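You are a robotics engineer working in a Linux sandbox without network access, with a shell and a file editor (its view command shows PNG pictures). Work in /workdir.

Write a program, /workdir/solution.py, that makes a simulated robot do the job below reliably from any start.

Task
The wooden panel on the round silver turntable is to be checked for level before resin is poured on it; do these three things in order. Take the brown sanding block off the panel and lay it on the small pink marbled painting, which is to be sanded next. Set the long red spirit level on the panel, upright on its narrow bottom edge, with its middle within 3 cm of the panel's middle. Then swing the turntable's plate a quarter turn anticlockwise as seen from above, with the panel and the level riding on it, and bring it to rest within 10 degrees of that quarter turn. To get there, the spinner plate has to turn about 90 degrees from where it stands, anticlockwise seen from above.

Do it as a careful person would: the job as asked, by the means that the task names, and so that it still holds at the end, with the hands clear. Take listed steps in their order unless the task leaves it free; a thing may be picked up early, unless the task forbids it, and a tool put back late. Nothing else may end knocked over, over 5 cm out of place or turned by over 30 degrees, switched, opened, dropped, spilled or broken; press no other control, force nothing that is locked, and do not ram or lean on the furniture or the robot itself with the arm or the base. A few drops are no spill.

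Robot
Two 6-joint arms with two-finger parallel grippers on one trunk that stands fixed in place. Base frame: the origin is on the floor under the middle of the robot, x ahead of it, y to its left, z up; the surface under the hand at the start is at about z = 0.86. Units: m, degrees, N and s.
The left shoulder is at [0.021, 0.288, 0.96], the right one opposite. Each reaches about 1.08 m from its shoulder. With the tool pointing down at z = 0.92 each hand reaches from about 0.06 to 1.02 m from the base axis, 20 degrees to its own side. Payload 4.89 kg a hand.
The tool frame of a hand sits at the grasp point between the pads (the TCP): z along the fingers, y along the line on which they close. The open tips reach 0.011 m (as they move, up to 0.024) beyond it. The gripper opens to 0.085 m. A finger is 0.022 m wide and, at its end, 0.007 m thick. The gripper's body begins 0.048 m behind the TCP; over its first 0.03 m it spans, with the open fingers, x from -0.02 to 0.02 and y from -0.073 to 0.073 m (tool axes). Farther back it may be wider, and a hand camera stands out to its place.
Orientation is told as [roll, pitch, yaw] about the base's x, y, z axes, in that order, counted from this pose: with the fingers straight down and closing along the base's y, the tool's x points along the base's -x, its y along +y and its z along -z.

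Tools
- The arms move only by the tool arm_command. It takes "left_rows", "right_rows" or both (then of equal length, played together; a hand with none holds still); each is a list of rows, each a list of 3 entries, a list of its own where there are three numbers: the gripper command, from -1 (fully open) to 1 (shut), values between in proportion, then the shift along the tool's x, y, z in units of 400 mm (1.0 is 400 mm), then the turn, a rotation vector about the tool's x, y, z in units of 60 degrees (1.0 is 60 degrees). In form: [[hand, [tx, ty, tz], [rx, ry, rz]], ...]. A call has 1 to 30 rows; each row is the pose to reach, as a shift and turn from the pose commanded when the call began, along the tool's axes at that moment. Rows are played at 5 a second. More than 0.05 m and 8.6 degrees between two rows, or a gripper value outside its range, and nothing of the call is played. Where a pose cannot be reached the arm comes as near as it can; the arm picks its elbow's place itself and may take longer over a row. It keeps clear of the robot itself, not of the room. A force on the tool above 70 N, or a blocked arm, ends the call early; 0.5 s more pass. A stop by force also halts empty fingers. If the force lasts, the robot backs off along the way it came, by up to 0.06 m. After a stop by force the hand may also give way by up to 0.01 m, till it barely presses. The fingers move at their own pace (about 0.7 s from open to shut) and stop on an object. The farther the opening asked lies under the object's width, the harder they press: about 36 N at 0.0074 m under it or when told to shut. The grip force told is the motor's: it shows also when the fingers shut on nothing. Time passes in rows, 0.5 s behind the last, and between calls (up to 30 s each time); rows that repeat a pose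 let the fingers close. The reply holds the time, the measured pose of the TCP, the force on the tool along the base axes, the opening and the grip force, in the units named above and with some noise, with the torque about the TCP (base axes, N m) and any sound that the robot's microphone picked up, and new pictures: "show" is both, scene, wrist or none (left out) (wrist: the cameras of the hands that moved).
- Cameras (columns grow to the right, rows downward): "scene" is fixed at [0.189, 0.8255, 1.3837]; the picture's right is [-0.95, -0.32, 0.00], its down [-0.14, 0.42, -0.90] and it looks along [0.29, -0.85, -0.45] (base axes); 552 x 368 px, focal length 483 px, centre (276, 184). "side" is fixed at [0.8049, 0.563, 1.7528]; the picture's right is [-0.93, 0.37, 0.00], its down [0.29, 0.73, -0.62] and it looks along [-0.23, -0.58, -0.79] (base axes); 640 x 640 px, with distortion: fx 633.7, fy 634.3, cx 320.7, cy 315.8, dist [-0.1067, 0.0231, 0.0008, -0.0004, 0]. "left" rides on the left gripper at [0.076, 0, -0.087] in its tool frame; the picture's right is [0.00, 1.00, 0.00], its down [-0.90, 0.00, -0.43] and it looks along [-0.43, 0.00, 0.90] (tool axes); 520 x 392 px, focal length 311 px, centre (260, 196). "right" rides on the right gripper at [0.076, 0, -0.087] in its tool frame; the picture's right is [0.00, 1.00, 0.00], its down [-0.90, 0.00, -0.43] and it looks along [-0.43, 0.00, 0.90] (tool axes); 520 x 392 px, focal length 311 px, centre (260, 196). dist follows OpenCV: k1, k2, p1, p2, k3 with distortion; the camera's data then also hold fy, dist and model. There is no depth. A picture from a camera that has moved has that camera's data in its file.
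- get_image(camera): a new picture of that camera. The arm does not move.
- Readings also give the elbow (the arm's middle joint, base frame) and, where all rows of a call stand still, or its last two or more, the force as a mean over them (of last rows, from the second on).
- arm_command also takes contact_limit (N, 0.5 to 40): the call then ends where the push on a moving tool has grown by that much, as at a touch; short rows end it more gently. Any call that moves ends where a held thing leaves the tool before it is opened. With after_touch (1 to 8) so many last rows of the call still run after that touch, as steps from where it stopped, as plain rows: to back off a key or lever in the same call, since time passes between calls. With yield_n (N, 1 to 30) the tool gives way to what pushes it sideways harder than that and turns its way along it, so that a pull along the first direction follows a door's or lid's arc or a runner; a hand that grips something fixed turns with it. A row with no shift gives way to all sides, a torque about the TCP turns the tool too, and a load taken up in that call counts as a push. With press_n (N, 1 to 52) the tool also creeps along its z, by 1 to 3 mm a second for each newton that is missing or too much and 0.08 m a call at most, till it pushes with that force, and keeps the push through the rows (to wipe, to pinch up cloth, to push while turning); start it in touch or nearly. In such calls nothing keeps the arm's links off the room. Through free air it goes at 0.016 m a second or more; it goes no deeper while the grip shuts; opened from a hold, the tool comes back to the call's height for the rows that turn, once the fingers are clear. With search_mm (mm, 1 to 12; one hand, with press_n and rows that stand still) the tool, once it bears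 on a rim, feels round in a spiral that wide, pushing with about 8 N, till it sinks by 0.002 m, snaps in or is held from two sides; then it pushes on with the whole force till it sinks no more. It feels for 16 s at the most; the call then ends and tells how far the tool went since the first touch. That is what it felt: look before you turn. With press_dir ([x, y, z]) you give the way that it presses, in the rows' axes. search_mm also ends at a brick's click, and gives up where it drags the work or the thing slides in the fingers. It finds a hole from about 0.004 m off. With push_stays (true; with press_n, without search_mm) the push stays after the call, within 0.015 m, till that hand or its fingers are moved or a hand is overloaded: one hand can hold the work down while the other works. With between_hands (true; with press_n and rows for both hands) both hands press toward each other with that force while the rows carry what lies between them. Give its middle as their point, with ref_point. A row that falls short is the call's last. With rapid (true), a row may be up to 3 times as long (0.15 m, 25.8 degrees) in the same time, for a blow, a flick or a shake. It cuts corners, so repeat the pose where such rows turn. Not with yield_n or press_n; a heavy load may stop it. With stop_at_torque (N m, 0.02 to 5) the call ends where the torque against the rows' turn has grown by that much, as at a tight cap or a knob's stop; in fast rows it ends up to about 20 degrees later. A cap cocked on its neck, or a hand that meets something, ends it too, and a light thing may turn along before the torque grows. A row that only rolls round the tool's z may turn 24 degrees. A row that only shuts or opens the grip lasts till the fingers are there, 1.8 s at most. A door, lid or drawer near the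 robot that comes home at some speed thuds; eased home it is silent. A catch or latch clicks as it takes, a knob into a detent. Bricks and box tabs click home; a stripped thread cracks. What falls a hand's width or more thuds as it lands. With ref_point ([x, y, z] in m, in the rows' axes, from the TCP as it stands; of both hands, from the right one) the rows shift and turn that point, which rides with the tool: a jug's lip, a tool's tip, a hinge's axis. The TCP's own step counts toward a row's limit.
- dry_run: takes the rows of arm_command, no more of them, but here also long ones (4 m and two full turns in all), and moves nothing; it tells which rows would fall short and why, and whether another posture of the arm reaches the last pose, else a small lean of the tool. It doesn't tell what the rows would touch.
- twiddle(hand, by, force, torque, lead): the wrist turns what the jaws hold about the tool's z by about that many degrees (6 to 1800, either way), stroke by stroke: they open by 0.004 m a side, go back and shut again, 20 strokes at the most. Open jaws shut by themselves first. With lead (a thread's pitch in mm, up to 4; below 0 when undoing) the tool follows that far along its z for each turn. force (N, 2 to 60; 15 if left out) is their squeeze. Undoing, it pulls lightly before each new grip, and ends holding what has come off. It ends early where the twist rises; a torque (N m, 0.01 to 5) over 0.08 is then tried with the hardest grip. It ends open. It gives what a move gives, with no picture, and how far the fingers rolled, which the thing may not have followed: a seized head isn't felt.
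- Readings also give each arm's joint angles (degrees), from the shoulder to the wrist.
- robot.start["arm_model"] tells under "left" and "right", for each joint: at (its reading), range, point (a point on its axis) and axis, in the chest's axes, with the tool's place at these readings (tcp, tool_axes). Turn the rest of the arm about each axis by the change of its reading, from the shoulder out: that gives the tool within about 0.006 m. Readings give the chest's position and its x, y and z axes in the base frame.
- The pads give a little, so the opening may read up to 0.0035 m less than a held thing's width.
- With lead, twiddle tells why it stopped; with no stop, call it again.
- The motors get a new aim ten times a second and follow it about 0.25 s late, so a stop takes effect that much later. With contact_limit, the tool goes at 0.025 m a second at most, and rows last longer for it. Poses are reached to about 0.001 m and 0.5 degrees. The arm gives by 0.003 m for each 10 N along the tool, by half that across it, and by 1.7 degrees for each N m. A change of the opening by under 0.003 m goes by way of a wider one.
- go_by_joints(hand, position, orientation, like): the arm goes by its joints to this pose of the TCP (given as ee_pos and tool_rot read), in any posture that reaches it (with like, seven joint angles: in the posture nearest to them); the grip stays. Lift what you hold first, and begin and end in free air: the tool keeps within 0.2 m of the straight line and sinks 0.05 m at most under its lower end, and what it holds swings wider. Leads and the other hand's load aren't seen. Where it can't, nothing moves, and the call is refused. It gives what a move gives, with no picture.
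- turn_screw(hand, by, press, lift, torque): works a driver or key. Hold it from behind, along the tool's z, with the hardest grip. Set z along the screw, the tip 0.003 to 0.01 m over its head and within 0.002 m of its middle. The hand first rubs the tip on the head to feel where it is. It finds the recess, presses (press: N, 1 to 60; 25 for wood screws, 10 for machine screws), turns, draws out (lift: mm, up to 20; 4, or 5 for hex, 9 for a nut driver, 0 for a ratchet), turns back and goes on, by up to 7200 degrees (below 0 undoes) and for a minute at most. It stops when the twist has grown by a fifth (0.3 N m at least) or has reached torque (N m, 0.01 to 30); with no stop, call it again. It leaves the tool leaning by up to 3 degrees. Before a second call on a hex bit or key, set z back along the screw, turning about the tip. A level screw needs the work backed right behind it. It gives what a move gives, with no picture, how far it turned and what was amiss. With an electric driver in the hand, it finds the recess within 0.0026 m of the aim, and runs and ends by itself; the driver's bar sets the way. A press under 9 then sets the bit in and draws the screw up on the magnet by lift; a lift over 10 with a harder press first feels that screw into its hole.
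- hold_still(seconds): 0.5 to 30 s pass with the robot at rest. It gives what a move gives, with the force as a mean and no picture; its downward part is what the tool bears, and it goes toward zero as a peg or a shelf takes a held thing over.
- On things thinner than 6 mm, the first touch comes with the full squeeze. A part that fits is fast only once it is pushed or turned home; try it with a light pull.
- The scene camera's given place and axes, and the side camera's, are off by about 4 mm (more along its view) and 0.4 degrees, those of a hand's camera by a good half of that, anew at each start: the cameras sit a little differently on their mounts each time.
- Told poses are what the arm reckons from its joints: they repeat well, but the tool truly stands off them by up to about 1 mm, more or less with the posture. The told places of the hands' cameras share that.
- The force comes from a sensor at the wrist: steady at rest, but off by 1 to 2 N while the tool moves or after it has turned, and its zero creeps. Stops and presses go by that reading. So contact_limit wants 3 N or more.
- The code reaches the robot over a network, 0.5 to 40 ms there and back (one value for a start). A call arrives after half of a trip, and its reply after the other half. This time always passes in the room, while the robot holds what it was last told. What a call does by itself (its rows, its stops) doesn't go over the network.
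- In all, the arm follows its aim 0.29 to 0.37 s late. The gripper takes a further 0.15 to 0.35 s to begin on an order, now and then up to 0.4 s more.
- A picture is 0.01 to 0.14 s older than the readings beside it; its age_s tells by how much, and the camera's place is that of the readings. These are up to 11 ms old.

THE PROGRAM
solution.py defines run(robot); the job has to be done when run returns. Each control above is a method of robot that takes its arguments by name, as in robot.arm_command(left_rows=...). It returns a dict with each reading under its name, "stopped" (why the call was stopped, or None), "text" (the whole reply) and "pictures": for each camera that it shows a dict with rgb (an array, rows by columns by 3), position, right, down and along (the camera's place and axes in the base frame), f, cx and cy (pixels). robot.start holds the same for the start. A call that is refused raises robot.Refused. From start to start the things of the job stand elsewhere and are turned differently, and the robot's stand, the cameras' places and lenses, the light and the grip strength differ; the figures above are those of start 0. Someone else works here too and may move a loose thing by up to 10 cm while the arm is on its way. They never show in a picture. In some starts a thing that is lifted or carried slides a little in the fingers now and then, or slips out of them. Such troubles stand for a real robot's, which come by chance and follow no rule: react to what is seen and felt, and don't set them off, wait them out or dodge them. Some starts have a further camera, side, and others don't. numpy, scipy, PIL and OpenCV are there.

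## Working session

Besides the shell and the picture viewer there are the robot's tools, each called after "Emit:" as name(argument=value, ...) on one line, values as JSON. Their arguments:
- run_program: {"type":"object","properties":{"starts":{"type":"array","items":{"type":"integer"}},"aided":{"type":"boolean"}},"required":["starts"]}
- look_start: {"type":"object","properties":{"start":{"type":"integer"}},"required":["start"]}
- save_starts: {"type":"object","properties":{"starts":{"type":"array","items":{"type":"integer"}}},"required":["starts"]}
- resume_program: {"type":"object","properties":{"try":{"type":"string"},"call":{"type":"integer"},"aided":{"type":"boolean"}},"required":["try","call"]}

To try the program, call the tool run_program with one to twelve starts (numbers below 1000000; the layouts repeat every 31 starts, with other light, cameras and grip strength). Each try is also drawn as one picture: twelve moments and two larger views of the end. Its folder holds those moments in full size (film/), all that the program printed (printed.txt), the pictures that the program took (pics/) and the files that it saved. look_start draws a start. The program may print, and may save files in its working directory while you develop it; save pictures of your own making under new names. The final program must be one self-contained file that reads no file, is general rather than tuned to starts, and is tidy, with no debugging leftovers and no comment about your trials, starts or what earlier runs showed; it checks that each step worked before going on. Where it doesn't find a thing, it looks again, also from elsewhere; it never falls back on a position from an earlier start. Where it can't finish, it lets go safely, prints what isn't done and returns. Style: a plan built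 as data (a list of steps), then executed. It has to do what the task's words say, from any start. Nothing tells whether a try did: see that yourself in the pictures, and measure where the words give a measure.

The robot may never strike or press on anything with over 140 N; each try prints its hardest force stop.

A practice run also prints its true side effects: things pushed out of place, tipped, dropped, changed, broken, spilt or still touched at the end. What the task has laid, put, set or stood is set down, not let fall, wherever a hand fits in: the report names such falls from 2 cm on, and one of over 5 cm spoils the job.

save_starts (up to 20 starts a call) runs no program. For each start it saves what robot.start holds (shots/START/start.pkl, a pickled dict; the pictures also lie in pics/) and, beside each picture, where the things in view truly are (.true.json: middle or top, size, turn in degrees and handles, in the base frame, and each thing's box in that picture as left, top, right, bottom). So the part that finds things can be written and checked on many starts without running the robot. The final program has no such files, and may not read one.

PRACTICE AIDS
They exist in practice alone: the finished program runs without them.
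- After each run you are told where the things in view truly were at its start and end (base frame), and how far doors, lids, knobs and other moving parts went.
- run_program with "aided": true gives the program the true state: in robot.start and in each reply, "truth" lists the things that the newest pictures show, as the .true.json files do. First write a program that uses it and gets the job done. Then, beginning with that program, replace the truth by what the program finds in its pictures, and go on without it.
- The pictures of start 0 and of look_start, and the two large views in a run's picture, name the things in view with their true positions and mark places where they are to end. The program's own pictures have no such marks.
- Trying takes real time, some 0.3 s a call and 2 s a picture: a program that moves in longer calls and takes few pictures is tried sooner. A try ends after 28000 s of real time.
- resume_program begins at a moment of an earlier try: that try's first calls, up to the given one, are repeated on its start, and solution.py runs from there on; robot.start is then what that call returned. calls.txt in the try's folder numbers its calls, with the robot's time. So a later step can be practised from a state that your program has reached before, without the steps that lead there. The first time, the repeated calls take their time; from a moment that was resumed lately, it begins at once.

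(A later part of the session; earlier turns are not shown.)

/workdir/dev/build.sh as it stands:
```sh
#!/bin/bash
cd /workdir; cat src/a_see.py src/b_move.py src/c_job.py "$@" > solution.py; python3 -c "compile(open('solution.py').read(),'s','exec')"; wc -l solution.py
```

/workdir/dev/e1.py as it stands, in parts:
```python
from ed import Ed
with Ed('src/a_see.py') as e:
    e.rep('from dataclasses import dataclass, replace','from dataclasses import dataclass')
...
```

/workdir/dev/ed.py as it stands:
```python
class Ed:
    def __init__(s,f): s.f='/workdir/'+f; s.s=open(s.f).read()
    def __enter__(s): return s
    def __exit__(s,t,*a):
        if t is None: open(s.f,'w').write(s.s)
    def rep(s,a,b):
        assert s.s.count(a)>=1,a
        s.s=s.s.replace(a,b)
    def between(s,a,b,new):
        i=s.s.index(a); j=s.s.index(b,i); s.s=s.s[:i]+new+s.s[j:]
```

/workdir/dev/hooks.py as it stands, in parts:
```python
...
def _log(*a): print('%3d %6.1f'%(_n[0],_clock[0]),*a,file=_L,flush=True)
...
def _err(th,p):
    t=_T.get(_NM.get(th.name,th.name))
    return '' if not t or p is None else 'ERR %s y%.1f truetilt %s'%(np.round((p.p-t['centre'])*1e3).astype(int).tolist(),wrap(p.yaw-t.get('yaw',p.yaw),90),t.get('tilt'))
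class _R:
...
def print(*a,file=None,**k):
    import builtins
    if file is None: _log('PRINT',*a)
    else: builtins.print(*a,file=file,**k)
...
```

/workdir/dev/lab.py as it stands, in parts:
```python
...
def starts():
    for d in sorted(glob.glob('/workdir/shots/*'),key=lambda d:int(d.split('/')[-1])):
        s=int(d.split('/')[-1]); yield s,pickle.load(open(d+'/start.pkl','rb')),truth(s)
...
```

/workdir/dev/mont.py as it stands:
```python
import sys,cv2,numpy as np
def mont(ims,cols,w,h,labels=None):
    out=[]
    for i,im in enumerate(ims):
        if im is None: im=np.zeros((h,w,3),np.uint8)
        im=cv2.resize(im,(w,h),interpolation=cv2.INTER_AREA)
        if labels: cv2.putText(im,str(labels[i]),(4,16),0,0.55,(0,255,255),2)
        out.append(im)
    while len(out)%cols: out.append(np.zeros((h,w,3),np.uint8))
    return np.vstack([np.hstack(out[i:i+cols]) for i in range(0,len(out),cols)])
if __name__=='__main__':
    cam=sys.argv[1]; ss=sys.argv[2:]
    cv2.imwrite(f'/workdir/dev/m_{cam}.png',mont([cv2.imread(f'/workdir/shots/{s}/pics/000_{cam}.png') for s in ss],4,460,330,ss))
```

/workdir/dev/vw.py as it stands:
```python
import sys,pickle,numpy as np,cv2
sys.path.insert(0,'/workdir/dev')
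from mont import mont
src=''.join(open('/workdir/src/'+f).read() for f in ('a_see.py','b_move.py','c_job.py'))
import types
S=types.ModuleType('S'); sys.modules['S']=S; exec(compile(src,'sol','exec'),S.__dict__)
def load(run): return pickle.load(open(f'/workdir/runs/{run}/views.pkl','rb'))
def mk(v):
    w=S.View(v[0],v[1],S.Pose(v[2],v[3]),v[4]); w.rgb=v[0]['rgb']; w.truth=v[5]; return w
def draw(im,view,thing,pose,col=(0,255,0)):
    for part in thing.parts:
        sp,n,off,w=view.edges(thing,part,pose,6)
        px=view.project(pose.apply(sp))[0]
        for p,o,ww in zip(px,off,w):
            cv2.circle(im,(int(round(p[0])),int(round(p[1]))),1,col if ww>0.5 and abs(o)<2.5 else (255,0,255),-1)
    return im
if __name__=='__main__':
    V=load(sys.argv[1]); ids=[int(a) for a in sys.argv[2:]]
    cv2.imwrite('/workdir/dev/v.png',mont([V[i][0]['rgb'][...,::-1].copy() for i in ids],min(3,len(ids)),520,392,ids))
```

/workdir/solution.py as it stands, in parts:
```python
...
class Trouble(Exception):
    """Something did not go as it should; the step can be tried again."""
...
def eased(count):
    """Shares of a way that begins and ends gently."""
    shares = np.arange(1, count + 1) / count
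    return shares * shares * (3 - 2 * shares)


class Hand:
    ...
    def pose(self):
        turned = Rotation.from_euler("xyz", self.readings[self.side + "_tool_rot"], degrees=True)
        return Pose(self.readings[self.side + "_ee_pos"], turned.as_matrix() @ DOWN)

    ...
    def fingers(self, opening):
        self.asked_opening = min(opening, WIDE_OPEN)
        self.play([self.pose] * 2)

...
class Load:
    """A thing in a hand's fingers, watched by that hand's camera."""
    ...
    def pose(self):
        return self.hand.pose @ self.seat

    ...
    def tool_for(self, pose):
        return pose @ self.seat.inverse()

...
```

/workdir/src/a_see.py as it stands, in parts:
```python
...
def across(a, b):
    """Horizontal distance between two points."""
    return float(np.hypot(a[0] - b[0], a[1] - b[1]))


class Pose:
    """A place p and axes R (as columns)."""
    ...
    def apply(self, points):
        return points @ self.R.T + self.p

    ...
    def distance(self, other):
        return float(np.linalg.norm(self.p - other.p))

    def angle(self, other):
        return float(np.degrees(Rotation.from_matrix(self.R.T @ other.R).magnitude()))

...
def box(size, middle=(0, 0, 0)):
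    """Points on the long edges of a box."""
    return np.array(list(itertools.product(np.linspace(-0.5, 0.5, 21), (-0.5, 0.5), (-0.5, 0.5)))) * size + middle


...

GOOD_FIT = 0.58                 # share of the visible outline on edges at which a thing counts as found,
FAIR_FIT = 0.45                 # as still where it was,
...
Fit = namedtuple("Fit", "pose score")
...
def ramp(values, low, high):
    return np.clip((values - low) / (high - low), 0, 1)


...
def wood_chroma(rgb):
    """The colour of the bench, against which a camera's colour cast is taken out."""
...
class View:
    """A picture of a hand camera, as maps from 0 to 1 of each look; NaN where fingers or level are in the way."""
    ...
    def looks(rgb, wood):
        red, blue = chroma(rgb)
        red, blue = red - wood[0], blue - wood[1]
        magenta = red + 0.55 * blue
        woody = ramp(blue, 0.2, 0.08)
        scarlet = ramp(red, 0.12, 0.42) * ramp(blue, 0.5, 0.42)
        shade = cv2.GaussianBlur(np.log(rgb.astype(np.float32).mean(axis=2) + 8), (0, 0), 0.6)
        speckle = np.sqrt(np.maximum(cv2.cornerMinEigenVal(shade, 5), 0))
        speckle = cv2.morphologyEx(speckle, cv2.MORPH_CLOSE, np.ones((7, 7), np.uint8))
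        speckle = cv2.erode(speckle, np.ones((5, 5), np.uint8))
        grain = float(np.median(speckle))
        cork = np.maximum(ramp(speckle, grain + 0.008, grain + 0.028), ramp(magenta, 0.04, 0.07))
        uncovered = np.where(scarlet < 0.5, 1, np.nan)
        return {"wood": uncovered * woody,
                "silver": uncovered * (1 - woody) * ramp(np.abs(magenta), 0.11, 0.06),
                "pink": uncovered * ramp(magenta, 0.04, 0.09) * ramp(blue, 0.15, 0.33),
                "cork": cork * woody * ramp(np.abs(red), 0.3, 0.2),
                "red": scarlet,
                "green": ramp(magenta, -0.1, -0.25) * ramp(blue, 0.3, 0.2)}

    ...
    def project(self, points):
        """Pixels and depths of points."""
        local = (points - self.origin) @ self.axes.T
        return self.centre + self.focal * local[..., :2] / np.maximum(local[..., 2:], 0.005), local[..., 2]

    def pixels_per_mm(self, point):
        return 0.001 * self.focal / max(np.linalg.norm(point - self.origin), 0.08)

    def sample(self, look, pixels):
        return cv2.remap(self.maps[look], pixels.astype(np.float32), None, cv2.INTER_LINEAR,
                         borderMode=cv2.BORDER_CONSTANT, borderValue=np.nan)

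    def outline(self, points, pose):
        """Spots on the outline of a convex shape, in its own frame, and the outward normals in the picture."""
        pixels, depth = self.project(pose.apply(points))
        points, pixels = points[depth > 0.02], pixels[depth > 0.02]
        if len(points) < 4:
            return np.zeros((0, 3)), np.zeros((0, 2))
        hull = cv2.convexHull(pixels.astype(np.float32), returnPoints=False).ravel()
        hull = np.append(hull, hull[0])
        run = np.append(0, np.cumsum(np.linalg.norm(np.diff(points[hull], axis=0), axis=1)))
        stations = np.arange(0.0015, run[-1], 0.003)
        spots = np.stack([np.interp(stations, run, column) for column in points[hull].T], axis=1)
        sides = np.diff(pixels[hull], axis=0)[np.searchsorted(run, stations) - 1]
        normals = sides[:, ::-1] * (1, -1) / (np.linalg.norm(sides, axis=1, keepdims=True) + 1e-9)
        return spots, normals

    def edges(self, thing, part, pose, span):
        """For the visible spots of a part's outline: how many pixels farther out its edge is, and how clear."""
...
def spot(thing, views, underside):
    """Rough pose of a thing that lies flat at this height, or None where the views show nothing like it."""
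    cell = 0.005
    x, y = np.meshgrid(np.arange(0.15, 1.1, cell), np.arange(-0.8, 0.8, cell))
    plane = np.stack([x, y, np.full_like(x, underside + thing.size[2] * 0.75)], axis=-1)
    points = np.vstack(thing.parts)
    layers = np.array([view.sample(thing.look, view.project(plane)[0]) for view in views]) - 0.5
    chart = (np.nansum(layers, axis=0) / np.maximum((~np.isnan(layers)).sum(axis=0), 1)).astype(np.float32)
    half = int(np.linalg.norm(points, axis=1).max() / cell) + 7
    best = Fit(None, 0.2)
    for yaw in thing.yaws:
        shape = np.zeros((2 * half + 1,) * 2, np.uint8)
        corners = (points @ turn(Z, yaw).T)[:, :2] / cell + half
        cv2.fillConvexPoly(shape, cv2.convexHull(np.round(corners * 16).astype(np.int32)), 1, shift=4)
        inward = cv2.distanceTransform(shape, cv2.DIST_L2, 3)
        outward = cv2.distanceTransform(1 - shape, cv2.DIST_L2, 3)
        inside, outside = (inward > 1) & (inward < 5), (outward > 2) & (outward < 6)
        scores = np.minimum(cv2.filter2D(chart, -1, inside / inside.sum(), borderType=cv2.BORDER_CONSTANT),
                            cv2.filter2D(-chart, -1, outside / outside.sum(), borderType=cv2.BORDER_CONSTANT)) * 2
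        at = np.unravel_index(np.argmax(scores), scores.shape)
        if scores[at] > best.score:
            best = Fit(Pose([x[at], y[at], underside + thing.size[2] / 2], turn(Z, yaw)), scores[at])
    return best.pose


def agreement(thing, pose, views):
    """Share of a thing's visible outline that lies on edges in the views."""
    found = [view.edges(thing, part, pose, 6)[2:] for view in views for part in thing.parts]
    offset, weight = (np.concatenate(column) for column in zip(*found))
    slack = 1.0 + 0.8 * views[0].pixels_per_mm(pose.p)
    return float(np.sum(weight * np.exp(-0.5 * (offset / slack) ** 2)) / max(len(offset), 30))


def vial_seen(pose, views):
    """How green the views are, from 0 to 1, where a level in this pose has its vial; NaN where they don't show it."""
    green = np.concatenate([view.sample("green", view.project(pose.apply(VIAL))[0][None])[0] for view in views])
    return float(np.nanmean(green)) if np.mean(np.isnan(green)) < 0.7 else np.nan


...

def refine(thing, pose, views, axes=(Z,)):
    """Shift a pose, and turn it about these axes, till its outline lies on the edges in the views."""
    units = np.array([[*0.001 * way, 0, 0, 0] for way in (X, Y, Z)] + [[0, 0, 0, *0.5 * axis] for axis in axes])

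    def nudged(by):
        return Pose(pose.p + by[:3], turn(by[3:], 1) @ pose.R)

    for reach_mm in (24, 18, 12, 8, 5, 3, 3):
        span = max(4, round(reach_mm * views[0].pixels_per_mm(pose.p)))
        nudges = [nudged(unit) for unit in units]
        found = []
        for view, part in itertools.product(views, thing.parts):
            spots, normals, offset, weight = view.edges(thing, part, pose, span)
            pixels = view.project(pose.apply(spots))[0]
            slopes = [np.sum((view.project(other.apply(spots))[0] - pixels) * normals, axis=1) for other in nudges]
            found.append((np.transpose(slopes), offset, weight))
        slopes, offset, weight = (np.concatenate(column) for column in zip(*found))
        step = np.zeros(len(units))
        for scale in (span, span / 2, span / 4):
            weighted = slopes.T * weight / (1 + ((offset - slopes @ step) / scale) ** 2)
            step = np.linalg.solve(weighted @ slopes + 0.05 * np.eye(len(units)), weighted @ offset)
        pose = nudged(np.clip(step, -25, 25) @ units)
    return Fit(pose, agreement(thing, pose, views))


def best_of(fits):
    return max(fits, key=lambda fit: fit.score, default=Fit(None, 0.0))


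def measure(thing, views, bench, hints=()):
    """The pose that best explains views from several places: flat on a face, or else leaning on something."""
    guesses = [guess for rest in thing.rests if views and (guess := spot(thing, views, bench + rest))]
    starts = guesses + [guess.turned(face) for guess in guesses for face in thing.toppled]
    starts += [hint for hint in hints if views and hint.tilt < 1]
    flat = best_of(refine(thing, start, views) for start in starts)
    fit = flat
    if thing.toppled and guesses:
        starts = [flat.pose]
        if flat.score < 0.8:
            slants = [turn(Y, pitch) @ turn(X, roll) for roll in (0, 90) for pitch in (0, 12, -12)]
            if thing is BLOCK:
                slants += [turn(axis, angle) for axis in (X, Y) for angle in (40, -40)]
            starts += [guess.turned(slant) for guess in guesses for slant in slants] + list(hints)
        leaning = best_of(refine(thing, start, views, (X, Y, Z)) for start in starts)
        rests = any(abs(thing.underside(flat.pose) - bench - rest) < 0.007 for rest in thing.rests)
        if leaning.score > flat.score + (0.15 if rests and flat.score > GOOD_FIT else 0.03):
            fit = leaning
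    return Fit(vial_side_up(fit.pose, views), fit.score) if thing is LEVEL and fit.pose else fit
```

View /workdir/dev/v.png

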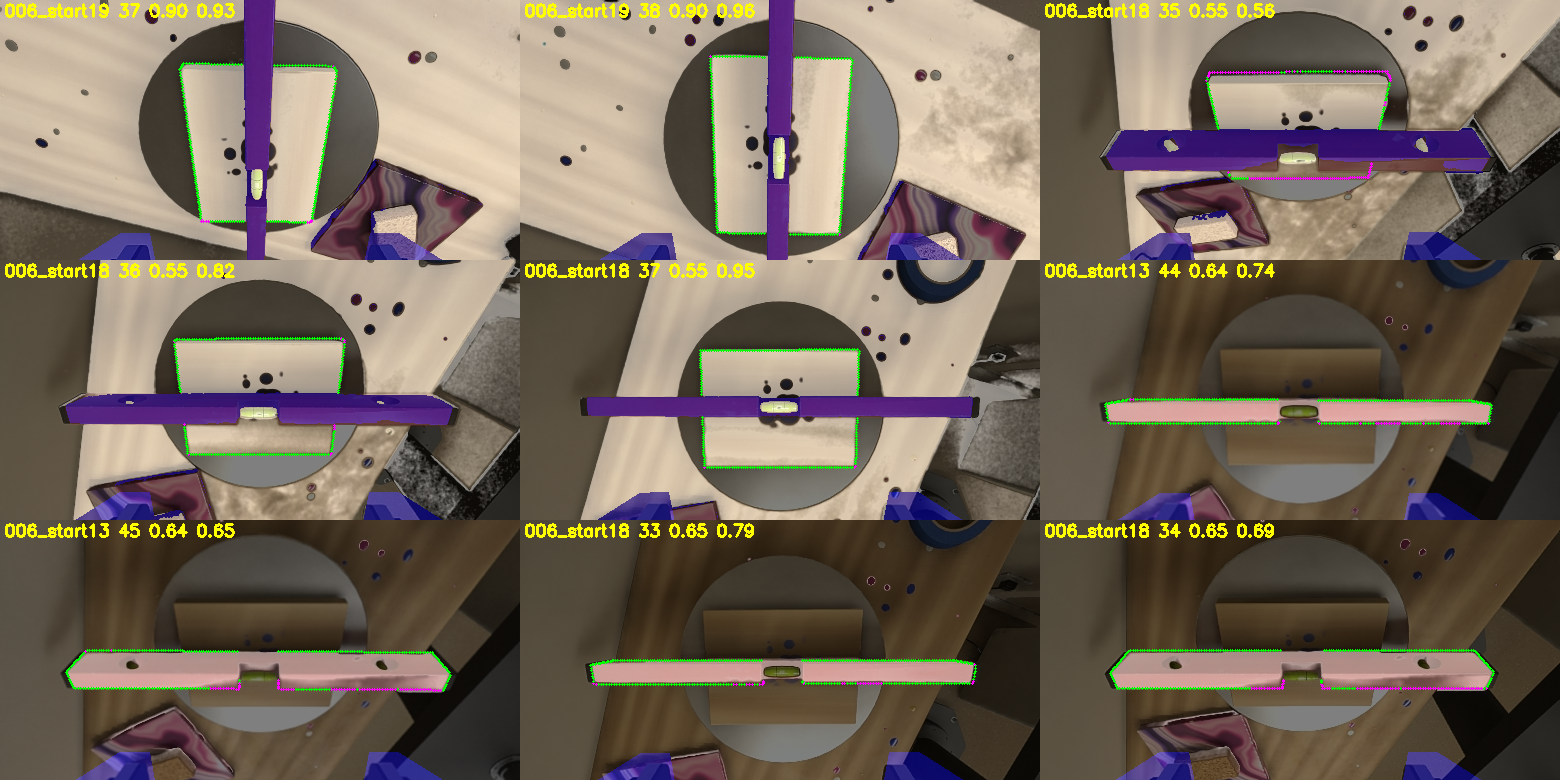

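```bash
cd /workdir/dev && cat > t4.py <<'EOF'
from vw import *
ims=[];lb=[]
for run,ids in (('006_start19',[37,38]),('006_start2',[55,56,57]),('006_start19',[2,3])):
    V=load(run); vs=[mk(V[i]) for i in ids]; th=S.PANEL
    x, y = np.meshgrid(np.arange(0.15, 1.1, .005), np.arange(-0.8, 0.8, .005))
    plane = np.stack([x, y, np.full_like(x, .924 + th.size[2] * 0.75)], axis=-1)
    layers = np.array([v.sample(th.look, v.project(plane)[0]) for v in vs]) - 0.5
    chart = np.nansum(layers, axis=0) / np.maximum((~np.isnan(layers)).sum(axis=0), 1)
    g=S.spot(th,vs,.924); im=cv2.cvtColor(((chart+.5)*255).astype(np.uint8),cv2.COLOR_GRAY2BGR)
    c=((g.apply(S.box(th.size))[:,:2]-(.15,-.8))/.005).astype(np.int32); cv2.polylines(im,[cv2.convexHull(c)],True,(0,0,255)); ims.append(im)
cv2.imwrite('v.png',mont(ims,3,285,480))
EOF
python3 t4.py
```

```text
(no output)
```

View /workdir/dev/v.png

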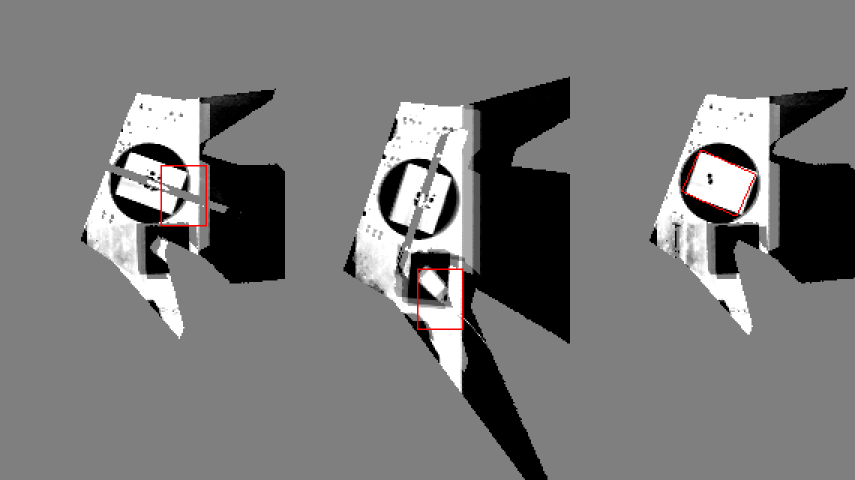

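```bash
cd /workdir/dev && cat > e3.py <<'EOF'
from ed import Ed
with Ed('src/a_see.py') as e:
    e.rep("(outward > 2) & (outward < 6)","(outward > 1) & (outward < 4)")
    e.rep('''"red": scarlet,''','''"red": np.maximum(scarlet, 0.45 * ramp(magenta, 0.06, 0.14)),''')
EOF
python3 e3.py; OMP_NUM_THREADS=1 python3 replay.py '00[56]'
```

```text
plate 28 scores [0.84 0.86 0.91] err95 [4.3 3.4 4.1] t 0.1
panel 99 scores [0.55 0.68 0.88] err95 [5.6 3.9 5.2] t 0.8
    006_start15 [72, 73, 74] 0.65 [-0. -0. -5.] yaw 0 tilt 0/0
    006_start18 [35, 36, 37] 0.55 [-1.  1. -5.] yaw -0 tilt 0/0
    006_start4 [32, 33, 34] 0.59 [ 2.  2. -4.] yaw -0 tilt 0/0
painting 49 scores [0.81 0.85 0.92] err95 [3.8 3.3 4.1] t 0.5
sanding block 52 scores [0.8  0.82 0.89] err95 [4.9 3.9 4.5] t 2.6
spirit level 88 scores [0.59 0.63 0.9 ] err95 [35.3 43.8  2.6] t 7.7
    005_start1 [32, 33] 0.66 [39. 13.  0.] yaw 0 tilt 180/0
    005_start1 [46, 47] 0.67 [ 16. -43.  -1.] yaw 0 tilt 180/0
    006_start11 [35, 36] 0.65 [36. 14.  0.] yaw 0 tilt 180/0
    006_start11 [49, 50] 0.64 [ 20. -51.  -1.] yaw 0 tilt 180/0
    006_start12 [35, 36] 0.59 [-76. -25.   2.] yaw 0 tilt 180/0
    006_start12 [47, 48] 0.67 [ 16. -40.  -1.] yaw 1 tilt 180/0
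    006_start13 [60, 61, 62] 0.61 [ 19. -51.   0.] yaw -0 tilt 180/0
    006_start14 [30, 31] 0.62 [35. 16.  0.] yaw 0 tilt 180/0
    006_start14 [44, 45] 0.61 [ 26. -68.  -1.] yaw 0 tilt 180/0
    006_start15 [84, 85] 0.65 [ 17. -42.  -1.] yaw 0 tilt 180/0
    006_start16 [32, 33] 0.61 [47. 19. -0.] yaw -0 tilt 180/0
    006_start17 [74, 75] 0.65 [35. 12. -0.] yaw -0 tilt 180/0
    006_start17 [88, 89] 0.66 [ 14. -44.  -1.] yaw 0 tilt 180/0
    006_start4 [44, 45] 0.63 [ 24. -47.  -1.] yaw -0 tilt 180/0
```

```bash
cd /workdir/dev && cat > e4.py <<'EOF'
from ed import Ed
with Ed('src/a_see.py') as e:
    e.between("        scores = np.minimum(cv2.filter2D","        at = np.unravel","""        filled = cv2.filter2D(chart, -1, inside / inside.sum(), borderType=cv2.BORDER_CONSTANT)
        bounded = cv2.filter2D(-chart, -1, outside / outside.sum(), borderType=cv2.BORDER_CONSTANT)
        scores = filled + bounded - 0.5 * np.abs(filled - bounded)
""")
    e.rep('''def measure(thing''','''def best_from(starts, thing, views, axes):
    """The best fit from several starts; as long edges fit anywhere along their line, others along it are tried too."""
    fit = best_of(refine(thing, start, views, axes) for start in starts)
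    slid = [fit.pose @ Pose(share * thing.size[0] * X) for share in (-0.16, -0.08, 0.08, 0.16) if starts]
    return best_of([fit] + [refine(thing, start, views, axes) for start in slid])


def measure(thing''')
    e.rep("flat = best_of(refine(thing, start, views) for start in starts)","flat = best_from(starts, thing, views, (Z,))")
    e.rep("leaning = best_of(refine(thing, start, views, (X, Y, Z)) for start in starts)","leaning = best_from(starts, thing, views, (X, Y, Z))")
EOF
python3 e4.py; OMP_NUM_THREADS=1 python3 replay.py '00[56]'
cat > t5.py <<'EOF'
from vw import *
from lab import starts
NM={'plate':'spinner plate','panel':'wood panel','painting':'small painting'}
import collections; E=collections.defaultdict(list)
for s,r,T in starts():
    vs=[S.View(r['pictures'][h],S.wood_chroma(r['pictures'][h]['rgb']),S.Pose(r[h+'_ee_pos'],S.Rotation.from_euler('xyz',r[h+'_tool_rot'],degrees=True).as_matrix()@S.DOWN),.085) for h in('left','right')]
    for th in (S.PLATE,S.PAINTING,S.LEVEL):
        g=S.spot(th,vs,.86+th.rests[0]); E[th.name].append(-1 if g is None else int(1e2*S.across(g.p,T[NM.get(th.name,th.name)]['centre'])))
for k,v in E.items(): print(k,v)
EOF
python3 t5.py
```

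```text
plate 28 scores [0.84 0.86 0.91] err95 [4.3 3.4 4.1] t 0.4
panel 99 scores [0.55 0.68 0.88] err95 [5.6 3.9 5.2] t 1.0
    006_start15 [72, 73, 74] 0.65 [-0. -0. -5.] yaw 0 tilt 0/0
    006_start18 [35, 36, 37] 0.55 [-1.  1. -5.] yaw -0 tilt 0/0
    006_start4 [32, 33, 34] 0.59 [ 2.  2. -4.] yaw -0 tilt 0/0
painting 49 scores [0.81 0.85 0.92] err95 [3.8 3.3 4.1] t 0.5
sanding block 52 scores [0.8  0.82 0.89] err95 [4.9 4.2 5.1] t 2.6
    006_start2 [22, 23, 24] 0.92 [ -1. 447.  76.] yaw 30 tilt 90/0
spirit level 88 scores [0.81 0.84 0.91] err95 [4.2 3.5 3.2] t 6.6
plate [0, 0, 0, 0, 0, 0, 0, 0, 0, 0, 0, 0, 0, 0, 0, 0, 0, 0, 0, 0, 0, 0, 0, 1, 0, 0, 0, 0, 0, 0, 1, 0, 0, 0, 0, 0, 0, 0, 0, 0]
painting [0, 0, 0, 0, 0, 0, 0, 0, 0, 0, 0, 0, 0, 0, 0, 0, 0, 0, 0, 0, 0, 0, 0, 0, 0, 0, 0, 0, 0, 0, 0, 0, 0, 0, 0, 0, 0, 0, 0, 0]
spirit level [0, -1, 0, 0, 0, -1, -1, 0, -1, 0, 0, 1, 0, -1, 0, 0, -1, 0, 0, 0, 0, 0, -1, 0, 0, 1, -1, 0, 0, 2, 0, -1, 3, 1, 0, -1, -1, 0, 0, 0]
```

```bash
cd /workdir/dev && cat > e5.py <<'EOF'
from ed import Ed
with Ed('src/a_see.py') as e:
    e.between("def agreement(","def vial_seen",'''def agreement(thing, pose, views, shown):
    """Share of a thing's visible outline that lies on edges; at least the share shown of it has to be visible."""
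    found = [view.edges(thing, part, pose, 6)[2:] for view in views for part in thing.parts]
    offset, weight = (np.concatenate(column) for column in zip(*found))
    slack = 1.0 + 0.8 * views[0].pixels_per_mm(pose.p)
    whole = len(views) * 2 * (thing.size[0] + thing.size[1]) / SPOT_SPACING
    return float(np.sum(weight * np.exp(-0.5 * (offset / slack) ** 2)) / max(len(offset), shown * whole, 30))


''')
    e.rep("stations = np.arange(0.0015, run[-1], 0.003)","stations = np.arange(SPOT_SPACING / 2, run[-1], SPOT_SPACING)")
    e.rep("GOOD_FIT = 0.58 ","SPOT_SPACING = 0.003            # along an outline\nGOOD_FIT = 0.58 ")
    e.rep("def refine(thing, pose, views, axes=(Z,)):","def refine(thing, pose, views, axes=(Z,), shown=0.0):")
    e.rep("return Fit(pose, agreement(thing, pose, views))","return Fit(pose, agreement(thing, pose, views, shown))")
    e.rep("refine(thing, start, views, axes) for","refine(thing, start, views, axes, 0.5) for")
EOF
python3 e5.py; OMP_NUM_THREADS=1 python3 replay.py '006_start2' block
cat > fault.py <<'EOF'


# ======== practice only: open the fingers in mid-carry, to test the recovery
import random as _rnd
_F={}
_carry=Load.carry
def _fcarry(s,pose):
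    k=_F.setdefault('n'+s.thing.name,[0]); k[0]+=1
    if s.thing.name in _F and _F[s.thing.name][0]==k[0]:
        f=_F[s.thing.name][1]; h=s.hand; a=h.pose; g=s.tool_for(pose)
        n=min(int(max(a.distance(g)/.1,a.angle(g)/24,.6)*5)+2,28); sh=list(eased(n))
        j=max(int(np.searchsorted(sh,f))-2,0); P=between(a,g,(sh+[1,1,1,1])[:j+4])
        rows=h.rows(P); 
        for r in rows[h.side+'_rows'][j:]: r[0]=float(1-2*min(s.width+.005,.085)/.085)
        h.readings=h.robot.arm_command(**rows); h.fingers(0.0); _log('PRINT FAULT dropped',s.thing.name,_F[s.thing.name])
        raise Trouble('test drop')
    return _carry(s,pose)
Load.carry=_fcarry
_run2=run
def run(robot):
    g=_rnd.Random(str(robot.start['right_ee_pos'])+str(robot.start['pictures']['right']['f']))
    _F['sanding block']=(2,g.uniform(.12,.8))
    _F['spirit level']=g.choice([(2,g.uniform(0,1)),(3,g.uniform(.1,.9)),(3,g.uniform(.1,.9)),(3,g.uniform(.1,.9)),(4,g.uniform(0,1))])
    _run2(robot)
EOF
cd .. && bash dev/build.sh dev/hooks.py dev/fault.py; python3 -m pyflakes solution.py 2>&1 | head
```

```text
sanding block 6 scores [0.84 0.85 0.88] err95 [1.4 3.3 4.3] t 0.7
1146 solution.py
python3.13: No module named pyflakes
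```

Emit:
run_program(starts=[31,32,33,34,35,36], aided=true)

```text
start 31: the program ran to its end; ended at 262 s after 216 calls; force stops 0; side effects: sander was dropped, not set down; sanding block was let fall 8 cm into its place; picture: runs/007_start31/film.png
truly, at the start (base frame, m): sanding block middle [0.7, -0.24, 0.957], turned -90.0 degrees; small painting middle [0.673, 0.072, 0.869], turned -15.0 degrees; spirit level middle [0.479, 0.169, 0.886], turned -90.0 degrees; wood panel middle [0.7, -0.24, 0.933], turned -160.0 degrees; spinner plate middle [0.7, -0.24, 0.918], turned to 0.0 degrees (shut 0.0, open 360.0); bottle warmer dial middle [0.591, 0.288, 0.891], turned to 0.0 degrees (shut 0.0, open 90.0); bottle warmer middle [0.68, 0.35, 0.902], turned -90.0 degrees; paint spinner middle [0.7, -0.24, 0.885], turned -160.0 degrees; masking tape middle [0.56, -0.52, 0.872], turned -90.0 degrees; charm mould middle [0.505, 0.47, 0.869], turned -90.0 degrees; bottle warmer plug middle [0.938, 0.26, 1.03], turned -90.0 degrees; bottle warmer cord middle [0.876, 0.28, 0.894]
truly, at the end (base frame, m): sanding block middle [0.673, -0.051, 0.889], turned -156.0 degrees; small painting middle [0.673, 0.072, 0.869], turned -15.0 degrees; spirit level middle [0.479, 0.169, 0.886], turned -90.0 degrees; wood panel middle [0.7, -0.24, 0.933], turned -160.0 degrees; spinner plate middle [0.7, -0.24, 0.918], turned to -0.0 degrees (shut 0.0, open 360.0); masking tape middle [0.56, -0.52, 0.872], turned -90.0 degrees; paint spinner middle [0.7, -0.24, 0.885], turned -160.0 degrees
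truly, parts that move: spinner plate turns from 0 (shut) to 360 (open) degrees: 0 at the start, 0 to 0 on the way, -0 at the end; bottle warmer dial turns from 0 (shut) to 90 (open) degrees: 0 at the start, 0 to 0 on the way, 0 at the end

start 32: the program ran to its end; ended at 448 s after 337 calls; force stops 0; side effects: none; picture: runs/007_start32/film.png
truly, at the start (base frame, m): sanding block middle [0.6, -0.14, 0.957], turned -90.0 degrees; small painting middle [0.697, 0.188, 0.869], turned -76.0 degrees; spirit level middle [0.462, 0.307, 0.886], turned -90.0 degrees; wood panel middle [0.6, -0.14, 0.933], turned -160.0 degrees; spinner plate middle [0.6, -0.14, 0.918], turned to 0.0 degrees (shut 0.0, open 360.0); paint spinner middle [0.6, -0.14, 0.885], turned -160.0 degrees; bottle warmer dial middle [0.491, 0.388, 0.891], turned to 0.0 degrees (shut 0.0, open 90.0); bottle warmer middle [0.58, 0.45, 0.902], turned -90.0 degrees; masking tape middle [0.46, -0.42, 0.872], turned -90.0 degrees; bottle warmer plug middle [0.838, 0.36, 1.03], turned -90.0 degrees; bottle warmer cord middle [0.776, 0.38, 0.894]; charm mould middle [0.405, 0.57, 0.869], turned -90.0 degrees
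truly, at the end (base frame, m): sanding block middle [0.695, 0.187, 0.893], turned -136.0 degrees; small painting middle [0.697, 0.188, 0.869], turned -76.0 degrees; spirit level middle [0.6, -0.137, 0.968], turned -72.0 degrees; wood panel middle [0.6, -0.14, 0.933], turned -72.0 degrees; spinner plate middle [0.6, -0.14, 0.918], turned to 88.4 degrees (shut 0.0, open 360.0); masking tape middle [0.46, -0.42, 0.872], turned -90.0 degrees; paint spinner middle [0.6, -0.14, 0.885], turned -160.0 degrees
truly, parts that move: spinner plate turns from 0 (shut) to 360 (open) degrees: 0 at the start, -12 to 88.4 on the way, 88.4 at the end; bottle warmer dial turns from 0 (shut) to 90 (open) degrees: 0 at the start, 0 to 0 on the way, 0 at the end; ultraviolet lamp key slides from 0 (shut) to 3 (open) mm: -0 at the start, -0 to -0 on the way, -0 at the end

start 33: the program ran to its end; ended at 393 s after 280 calls; force stops 0; side effects: none; picture: runs/007_start33/film.png
truly, at the start (base frame, m): sanding block middle [0.6, -0.14, 0.957], turned -90.0 degrees; small painting middle [0.666, 0.179, 0.869], turned -85.0 degrees; spirit level middle [0.421, 0.052, 0.886], turned -90.0 degrees; wood panel middle [0.6, -0.14, 0.933], turned -160.0 degrees; spinner plate middle [0.6, -0.14, 0.918], turned to 0.0 degrees (shut 0.0, open 360.0); paint spinner middle [0.6, -0.14, 0.885], turned -160.0 degrees; bottle warmer plug middle [0.838, 0.36, 1.03], turned -90.0 degrees; bottle warmer middle [0.58, 0.45, 0.902], turned -90.0 degrees; bottle warmer dial middle [0.491, 0.388, 0.891], turned to 0.0 degrees (shut 0.0, open 90.0); bottle warmer cord middle [0.776, 0.38, 0.894]; masking tape middle [0.46, -0.42, 0.872], turned -90.0 degrees; charm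 mould middle [0.405, 0.57, 0.869], turned -90.0 degrees; ultraviolet lamp key middle [0.55, 0.71, 0.958], slid to -0.0 (shut 0.0, open 0.003); ultraviolet lamp plug middle [0.838, 0.68, 1.03], turned -90.0 degrees
truly, at the end (base frame, m): sanding block middle [0.665, 0.179, 0.893], turned -135.0 degrees; small painting middle [0.666, 0.179, 0.869], turned -85.0 degrees; spirit level middle [0.601, -0.138, 0.968], turned -72.0 degrees; wood panel middle [0.6, -0.14, 0.933], turned -71.0 degrees; spinner plate middle [0.6, -0.14, 0.918], turned to 88.5 degrees (shut 0.0, open 360.0); masking tape middle [0.46, -0.42, 0.872], turned -90.0 degrees; paint spinner middle [0.6, -0.14, 0.885], turned -160.0 degrees
truly, parts that move: spinner plate turns from 0 (shut) to 360 (open) degrees: 0 at the start, 0 to 88.5 on the way, 88.5 at the end; bottle warmer dial turns from 0 (shut) to 90 (open) degrees: 0 at the start, 0 to 0 on the way, 0 at the end; ultraviolet lamp key slides from 0 (shut) to 3 (open) mm: -0 at the start, -0 to -0 on the way, -0 at the end

start 34: the program ran to its end; ended at 579 s after 451 calls; force stops 0; side effects: level tipped; level on the floor; level was dropped, not set down; picture: runs/007_start34/film.png
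truly, at the start (base frame, m): sanding block middle [0.7, -0.24, 0.957], turned -90.0 degrees; small painting middle [0.794, 0.131, 0.869], turned -178.0 degrees; spirit level middle [0.518, 0.115, 0.886], turned -90.0 degrees; wood panel middle [0.7, -0.24, 0.933], turned -160.0 degrees; spinner plate middle [0.7, -0.24, 0.918], turned to 0.0 degrees (shut 0.0, open 360.0); bottle warmer dial middle [0.591, 0.288, 0.891], turned to 0.0 degrees (shut 0.0, open 90.0); bottle warmer middle [0.68, 0.35, 0.902], turned -90.0 degrees; charm mould middle [0.505, 0.47, 0.869], turned -90.0 degrees; bottle warmer plug middle [0.938, 0.26, 1.03], turned -90.0 degrees; bottle warmer cord middle [0.876, 0.28, 0.894]; paint spinner middle [0.7, -0.24, 0.885], turned -160.0 degrees; masking tape middle [0.56, -0.52, 0.872], turned -90.0 degrees
truly, at the end (base frame, m): sanding block middle [0.794, 0.131, 0.893], turned -143.0 degrees; small painting middle [0.794, 0.131, 0.869], turned -178.0 degrees; spirit level middle [0.599, 0.134, 0.011], turned 18.0 degrees; wood panel middle [0.7, -0.24, 0.933], turned -160.0 degrees; spinner plate middle [0.7, -0.24, 0.918], turned to -0.0 degrees (shut 0.0, open 360.0); paint spinner middle [0.7, -0.24, 0.885], turned -160.0 degrees; bottle warmer dial middle [0.591, 0.288, 0.891], turned to 0.0 degrees (shut 0.0, open 90.0); bottle warmer plug middle [0.938, 0.26, 1.03], turned -90.0 degrees; bottle warmer middle [0.68, 0.35, 0.902], turned -90.0 degrees; bottle warmer cord middle [0.876, 0.28, 0.894]
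truly, parts that move: spinner plate turns from 0 (shut) to 360 (open) degrees: 0 at the start, 0 to 0 on the way, -0 at the end; bottle warmer dial turns from 0 (shut) to 90 (open) degrees: 0 at the start, 0 to 0 on the way, 0 at the end; ultraviolet lamp key slides from 0 (shut) to 3 (open) mm: -0 at the start, -0 to -0 on the way, -0 at the end

start 35: the program ran to its end; ended at 286 s after 213 calls; force stops 0; side effects: none; picture: runs/007_start35/film.png
truly, at the start (base frame, m): sanding block middle [0.65, -0.19, 0.957], turned -90.0 degrees; small painting middle [0.684, 0.098, 0.869], turned -119.0 degrees; spirit level middle [0.458, 0.094, 0.886], turned -90.0 degrees; wood panel middle [0.65, -0.19, 0.933], turned -160.0 degrees; spinner plate middle [0.65, -0.19, 0.918], turned to 0.0 degrees (shut 0.0, open 360.0); paint spinner middle [0.65, -0.19, 0.885], turned -160.0 degrees; bottle warmer dial middle [0.541, 0.338, 0.891], turned to 0.0 degrees (shut 0.0, open 90.0); bottle warmer middle [0.63, 0.4, 0.902], turned -90.0 degrees; masking tape middle [0.51, -0.47, 0.872], turned -90.0 degrees; bottle warmer plug middle [0.888, 0.31, 1.03], turned -90.0 degrees; bottle warmer cord middle [0.826, 0.33, 0.894]; charm mould middle [0.455, 0.52, 0.869], turned -90.0 degrees
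truly, at the end (base frame, m): sanding block middle [0.683, 0.101, 0.893], turned -140.0 degrees; small painting middle [0.684, 0.098, 0.869], turned -119.0 degrees; spirit level middle [0.647, -0.188, 0.968], turned -72.0 degrees; wood panel middle [0.65, -0.19, 0.933], turned -72.0 degrees; spinner plate middle [0.65, -0.19, 0.918], turned to 88.0 degrees (shut 0.0, open 360.0); masking tape middle [0.51, -0.47, 0.872], turned -90.0 degrees; paint spinner middle [0.65, -0.19, 0.885], turned -160.0 degrees
truly, parts that move: spinner plate turns from 0 (shut) to 360 (open) degrees: 0 at the start, 0 to 88 on the way, 88 at the end; bottle warmer dial turns from 0 (shut) to 90 (open) degrees: 0 at the start, 0 to 0 on the way, 0 at the end

start 36: the program ran to its end; ended at 784 s after 558 calls; force stops 0; side effects: none; picture: runs/007_start36/film.png
truly, at the start (base frame, m): sanding block middle [0.65, -0.19, 0.957], turned -90.0 degrees; small painting middle [0.655, 0.175, 0.869], turned 83.0 degrees; spirit level middle [0.441, 0.244, 0.886], turned -90.0 degrees; wood panel middle [0.65, -0.19, 0.933], turned -160.0 degrees; spinner plate middle [0.65, -0.19, 0.918], turned to 0.0 degrees (shut 0.0, open 360.0); bottle warmer dial middle [0.541, 0.338, 0.891], turned to 0.0 degrees (shut 0.0, open 90.0); bottle warmer middle [0.63, 0.4, 0.902], turned -90.0 degrees; paint spinner middle [0.65, -0.19, 0.885], turned -160.0 degrees; bottle warmer plug middle [0.888, 0.31, 1.03], turned -90.0 degrees; masking tape middle [0.51, -0.47, 0.872], turned -90.0 degrees; bottle warmer cord middle [0.826, 0.33, 0.894]; charm mould middle [0.455, 0.52, 0.869], turned -90.0 degrees
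truly, at the end (base frame, m): sanding block middle [0.655, 0.176, 0.893], turned -135.0 degrees; small painting middle [0.657, 0.176, 0.869], turned 84.0 degrees; spirit level middle [0.648, -0.188, 0.968], turned -69.0 degrees; wood panel middle [0.65, -0.19, 0.933], turned -70.0 degrees; spinner plate middle [0.65, -0.19, 0.918], turned to 90.4 degrees (shut 0.0, open 360.0); masking tape middle [0.51, -0.47, 0.872], turned -90.0 degrees; paint spinner middle [0.65, -0.19, 0.885], turned -160.0 degrees
truly, parts that move: spinner plate turns from 0 (shut) to 360 (open) degrees: 0 at the start, -0.1 to 90.4 on the way, 90.4 at the end; bottle warmer dial turns from 0 (shut) to 90 (open) degrees: 0 at the start, 0 to 0 on the way, 0 at the end; ultraviolet lamp key slides from 0 (shut) to 3 (open) mm: -0 at the start, -0 to -0 on the way, -0 at the end
```

```bash
cd /workdir && for s in 31 34 36; do echo == $s; grep -E "PRINT|choose|measure (sand|spir)" runs/007_start$s/log.txt | sed -E 's/While trying to [^:]*://; s/sanding //; s/spirit //; s/truetilt/tt/' | awk -v s=$s '!(s!=31 && /measure block/ && $1>130)' | cut -c1-150 | head -$((s==31?16:34)); done
python3 - <<'EOF'
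import sys; sys.path.insert(0,'/workdir/dev')
from vw import *
import re
ims=[];lb=[]
for s in range(31,37):
    d=f'007_start{s}'; V=load(d); want=None
    for l in open(f'/workdir/runs/{d}/log.txt'):
        m=re.search('FAULT dropped (\w+ \w+)',l)
        if m: want=m[1]
        m=want and re.search(f'measure {want} '+r'\[(\d+)',l)
        if m: ims.append(V[int(m[1])][0]['rgb'][...,::-1].copy()); lb.append(f'{s} {m[1]}'); want=None
cv2.imwrite('/workdir/dev/v.png',mont(ims,4,390,294,lb))
EOF
```

```text
== 31
 19   19.7  measure block [6, 7] [0.7018, -0.2413, 0.9529] y88.9 t7.2 score 0.82 ERR [2, -1, -4] y-1.1 tt 0
 26   26.1  measure block [8, 9, 10] [0.7009, -0.2412, 0.9502] y89.5 t0.0 score 0.74 ERR [1, -1, -7] y-0.5 tt 0
 27   26.1 choose_grasp [0.7009, -0.2412, 0.957] y89.5 t0.0 tool [0.0, 0.0, 0.01] lean 5 open 0.085 crowd 0.0000
 41   45.6 PRINT FAULT dropped block (2, 0.6696941711468976)
 41   45.6 PRINT  test drop.
 58   64.6  measure block [17, 18] [0.6718, -0.0528, 0.8887] y23.1 t0.0 score 0.65 ERR [-1, -2, 0] y-0.9 tt 14
 66   72.5  measure block [19, 20, 21] [0.6715, -0.0523, 0.8879] y23.2 t0.0 score 0.71 ERR [-2, -1, -1] y-0.8 tt 14
 67   72.5 choose_grasp [0.6715, -0.0523, 0.893] y23.2 t0.0 tool [0.035, 0.0, 0.01] lean 5 open 0.085 crowd 0.0000
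 74   83.3 PRINT  the block is no longer where it was seen.
 89  101.2  measure block [26, 27] [0.6712, -0.0519, 0.8907] y23.2 t0.0 score 0.78 ERR [-2, -1, 2] y-0.8 tt 14
 90  101.2 choose_grasp [0.6712, -0.0519, 0.893] y23.2 t0.0 tool [0.035, 0.0, 0.01] lean 5 open 0.085 crowd 0.0000
 97  112.0 PRINT  the block is no longer where it was seen.
112  129.9  measure block [32, 33] [0.6705, -0.0521, 0.891] y22.8 t0.0 score 0.69 ERR [-3, -1, 2] y-1.2 tt 14
113  129.9 choose_grasp [0.6705, -0.0521, 0.893] y22.8 t0.0 tool [0.035, 0.0, 0.01] lean 5 open 0.085 crowd 0.0000
120  140.6 PRINT  the block is no longer where it was seen.
135  158.5  measure block [38, 39] [0.6708, -0.0518, 0.8906] y22.7 t0.0 score 0.72 ERR [-2, -1, 2] y-1.3 tt 14
== 34
 21   22.1  measure block [6, 7] [0.702, -0.238, 0.9572] y89.5 t0.0 score 0.90 ERR [2, 2, 0] y-0.5 tt 0
 22   22.1 choose_grasp [0.702, -0.238, 0.957] y89.5 t0.0 tool [0.0, 0.0, 0.012] lean 18 open 0.085 crowd 0.0000
 36   42.3 PRINT FAULT dropped block (2, 0.7163183327605003)
 36   42.3 PRINT  test drop.
 56   62.6  measure block [14, 15] [0.755, -0.0131, 0.893] y44.1 t0.0 score 0.72 ERR [1, 2, 8] y-1.9 tt 10
 65   70.9  measure block [16, 17, 18] [0.7559, -0.0145, 0.8912] y44.8 t0.0 score 0.64 ERR [2, 1, 6] y-1.2 tt 10
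 66   70.9 choose_grasp [0.7559, -0.0145, 0.893] y44.8 t0.0 tool [0.0, 0.0, 0.012] lean 18 open 0.085 crowd 0.0000
100  108.4  measure block [28, 29] [0.7981, 0.1324, 0.8912] y36.8 t0.1 score 0.94 ERR [4, 1, -2] y-0.2 tt 0
110  120.9  measure level [32, 33] [0.521, 0.1141, 0.8845] y89.8 t0.0 score 0.96 ERR [3, -1, -2] y-0.2 tt 0
111  120.9 choose_grasp [0.521, 0.1141, 0.886] y89.8 t0.0 tool [0.0, 0.0, 0.004] lean 0 open 0.048 crowd 0.0000
124  143.3 PRINT FAULT dropped level (2, 0.9022172826144085)
124  143.3 PRINT  test drop.
148  172.0  measure level [42, 43] [0.5317, 0.1792, 1.046] y105.3 t180.0 score 0.05 ERR [-67, 45, 1035] y-2.7 tt 90
151  177.0  measure level [44] None score 0.00 
154  181.8  measure level [45] None score 0.00 
159  187.4  measure level [46] None score 0.00 
163  192.3  measure level [47] [0.7129, 0.9971, 0.7786] y93.7 t174.9 score 0.61 ERR [114, 863, 768] y-14.3 tt 90
166  198.8  measure level [48] None score 0.00 
169  202.9  measure level [49] None score 0.00 
172  208.3  measure level [50] None score 0.00 
172  208.3 PRINT  the level is nowhere to be seen.
193  230.6  measure level [55, 56] [0.5321, 0.1797, 1.0446] y105.4 t180.0 score 0.05 ERR [-67, 46, 1034] y-2.6 tt 90
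196  235.3  measure level [57] None score 0.00 
199  239.9  measure level [58] None score 0.00 
204  245.9  measure level [59] None score 0.00 
208  250.9  measure level [60] [0.7129, 0.9945, 0.7774] y93.1 t176.1 score 0.59 ERR [114, 860, 766] y-14.9 tt 90
211  257.3  measure level [61] None score 0.00 
214  261.6  measure level [62] None score 0.00 
217  267.0  measure level [63] None score 0.00 
217  267.0 PRINT  the level is nowhere to be seen.
238  290.4  measure level [68, 69] [0.5329, 0.1804, 1.0437] y105.6 t180.0 score 0.05 ERR [-66, 46, 1033] y-2.4 tt 90
241  295.3  measure level [70] None score 0.00 
244  299.9  measure level [71] None score 0.00 
249  305.8  measure level [72] None score 0.00 
== 36
 20   21.1  measure block [6, 7] [0.6493, -0.1881, 0.9586] y89.8 t0.0 score 0.92 ERR [-1, 2, 2] y-0.2 tt 0
 21   21.1 choose_grasp [0.6493, -0.1881, 0.957] y89.8 t0.0 tool [0.0, 0.0, 0.01] lean 7 open 0.085 crowd 0.0000
 35   40.7 PRINT FAULT dropped block (2, 0.5166402158016519)
 35   40.7 PRINT  test drop.
 53   60.8  measure block [14, 15] [0.6027, 0.0288, 0.892] y143.7 t0.0 score 0.71 ERR [0, 0, 8] y0.7 tt 161
 54   60.8 choose_grasp [0.6027, 0.0288, 0.893] y-36.3 t0.0 tool [0.0, 0.0, 0.01] lean 7 open 0.085 crowd 0.0000
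 78   93.3 PRINT  the block did not come to rest where it should.
 99  116.4  measure block [29, 30] [0.6518, 0.1853, 0.8929] y45.6 t0.0 score 0.92 ERR [3, 3, 0] y0.6 tt 180
100  116.4 choose_grasp [0.6518, 0.1853, 0.893] y45.6 t0.0 tool [0.0, 0.0, 0.01] lean 7 open 0.085 crowd 0.0000
107  127.1 PRINT  the block is no longer where it was seen.
125  146.4  measure block [35, 36] [0.6768, 0.2031, 0.8936] y46.0 t0.0 score 0.87 ERR [3, 4, 1] y1.0 tt 180
126  146.4 choose_grasp [0.6768, 0.2031, 0.893] y46.0 t0.0 tool [0.0, 0.0, 0.01] lean 7 open 0.085 crowd 0.0000
139  162.8 PRINT  the block is not in the fingers.
159  183.6 choose_grasp [0.6556, 0.1794, 0.893] y45.1 t0.0 tool [0.0, 0.0, 0.01] lean 7 open 0.085 crowd 0.0000
199  230.7  measure level [56, 57] [0.4443, 0.2451, 0.886] y90.2 t0.0 score 0.95 ERR [3, 1, 0] y0.2 tt 0
200  230.7 choose_grasp [0.4443, 0.2451, 0.886] y90.2 t0.0 tool [0.0, 0.0, 0.004] lean 0 open 0.048 crowd 0.0000
210  249.4 PRINT  stopped in row 8 (right hand): the held thing left the tool; the commanded pose is now the measured one.
232  278.4  measure level [65, 66] [0.4434, 0.2451, 0.8854] y90.5 t0.0 score 0.96 ERR [3, 1, -1] y0.5 tt 0
233  278.4 choose_grasp [0.4434, 0.2451, 0.886] y90.5 t0.0 tool [0.0, 0.0, 0.004] lean 0 open 0.048 crowd 0.0000
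246  300.5 PRINT FAULT dropped level (3, 0.23547400383254813)
246  300.5 PRINT  test drop.
269  329.6  measure level [75, 76] [0.4764, 0.2471, 0.8718] y94.8 t90.0 score 0.97 ERR [2, 2, 1] y-0.2 tt 90
277  338.3  measure level [77, 78, 79] [0.4765, 0.2465, 0.872] y94.8 t90.0 score 0.95 ERR [3, 2, 1] y-0.2 tt 90
278  338.3 choose_grasp [0.4765, 0.2465, 0.871] y-85.2 t90.0 tool [-0.03, -0.015, 0.0] lean 0 open 1.078 crowd 0.0000
325  426.0  measure level [94, 95] [0.4488, 0.2504, 0.8855] y-89.6 t0.3 score 0.96 ERR [4, 1, 0] y0.4 tt 0
326  426.0 choose_grasp [0.4488, 0.2504, 0.8866] y90.4 t0.3 tool [0.0, 0.0, 0.004] lean 0 open 0.048 crowd 0.0000
337  444.9 PRINT  the level has slid in the fingers.
369  484.1  measure level [108, 109] [0.4474, 0.2508, 0.8858] y90.8 t0.2 score 0.95 ERR [3, 2, 0] y-0.2 tt 0
370  484.1 choose_grasp [0.4474, 0.2508, 0.8862] y90.8 t0.2 tool [0.0, 0.0, 0.004] lean 0 open 0.048 crowd 0.0000
380  503.4 PRINT  stopped in row 8 (right hand): the held thing left the tool; the commanded pose is now the measured one.
403  532.3  measure level [117, 118] [0.4898, 0.2515, 0.8711] y91.6 t90.0 score 0.97 ERR [4, 2, 0] y0.6 tt 90
411  540.7  measure level [119, 120, 121] [0.4891, 0.2516, 0.8724] y91.7 t90.0 score 0.94 ERR [3, 2, 1] y0.7 tt 90
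412  540.7 choose_grasp [0.4891, 0.2516, 0.871] y-88.3 t90.0 tool [-0.03, -0.015, 0.0] lean 0 open 1.078 crowd 0.0000
459  628.9  measure level [136, 137] [0.4474, 0.2525, 0.8863] y90.4 t0.0 score 0.95 ERR [3, 1, 0] y0.4 tt 0<stdin>:8: SyntaxWarning: invalid escape sequence '\w'
```

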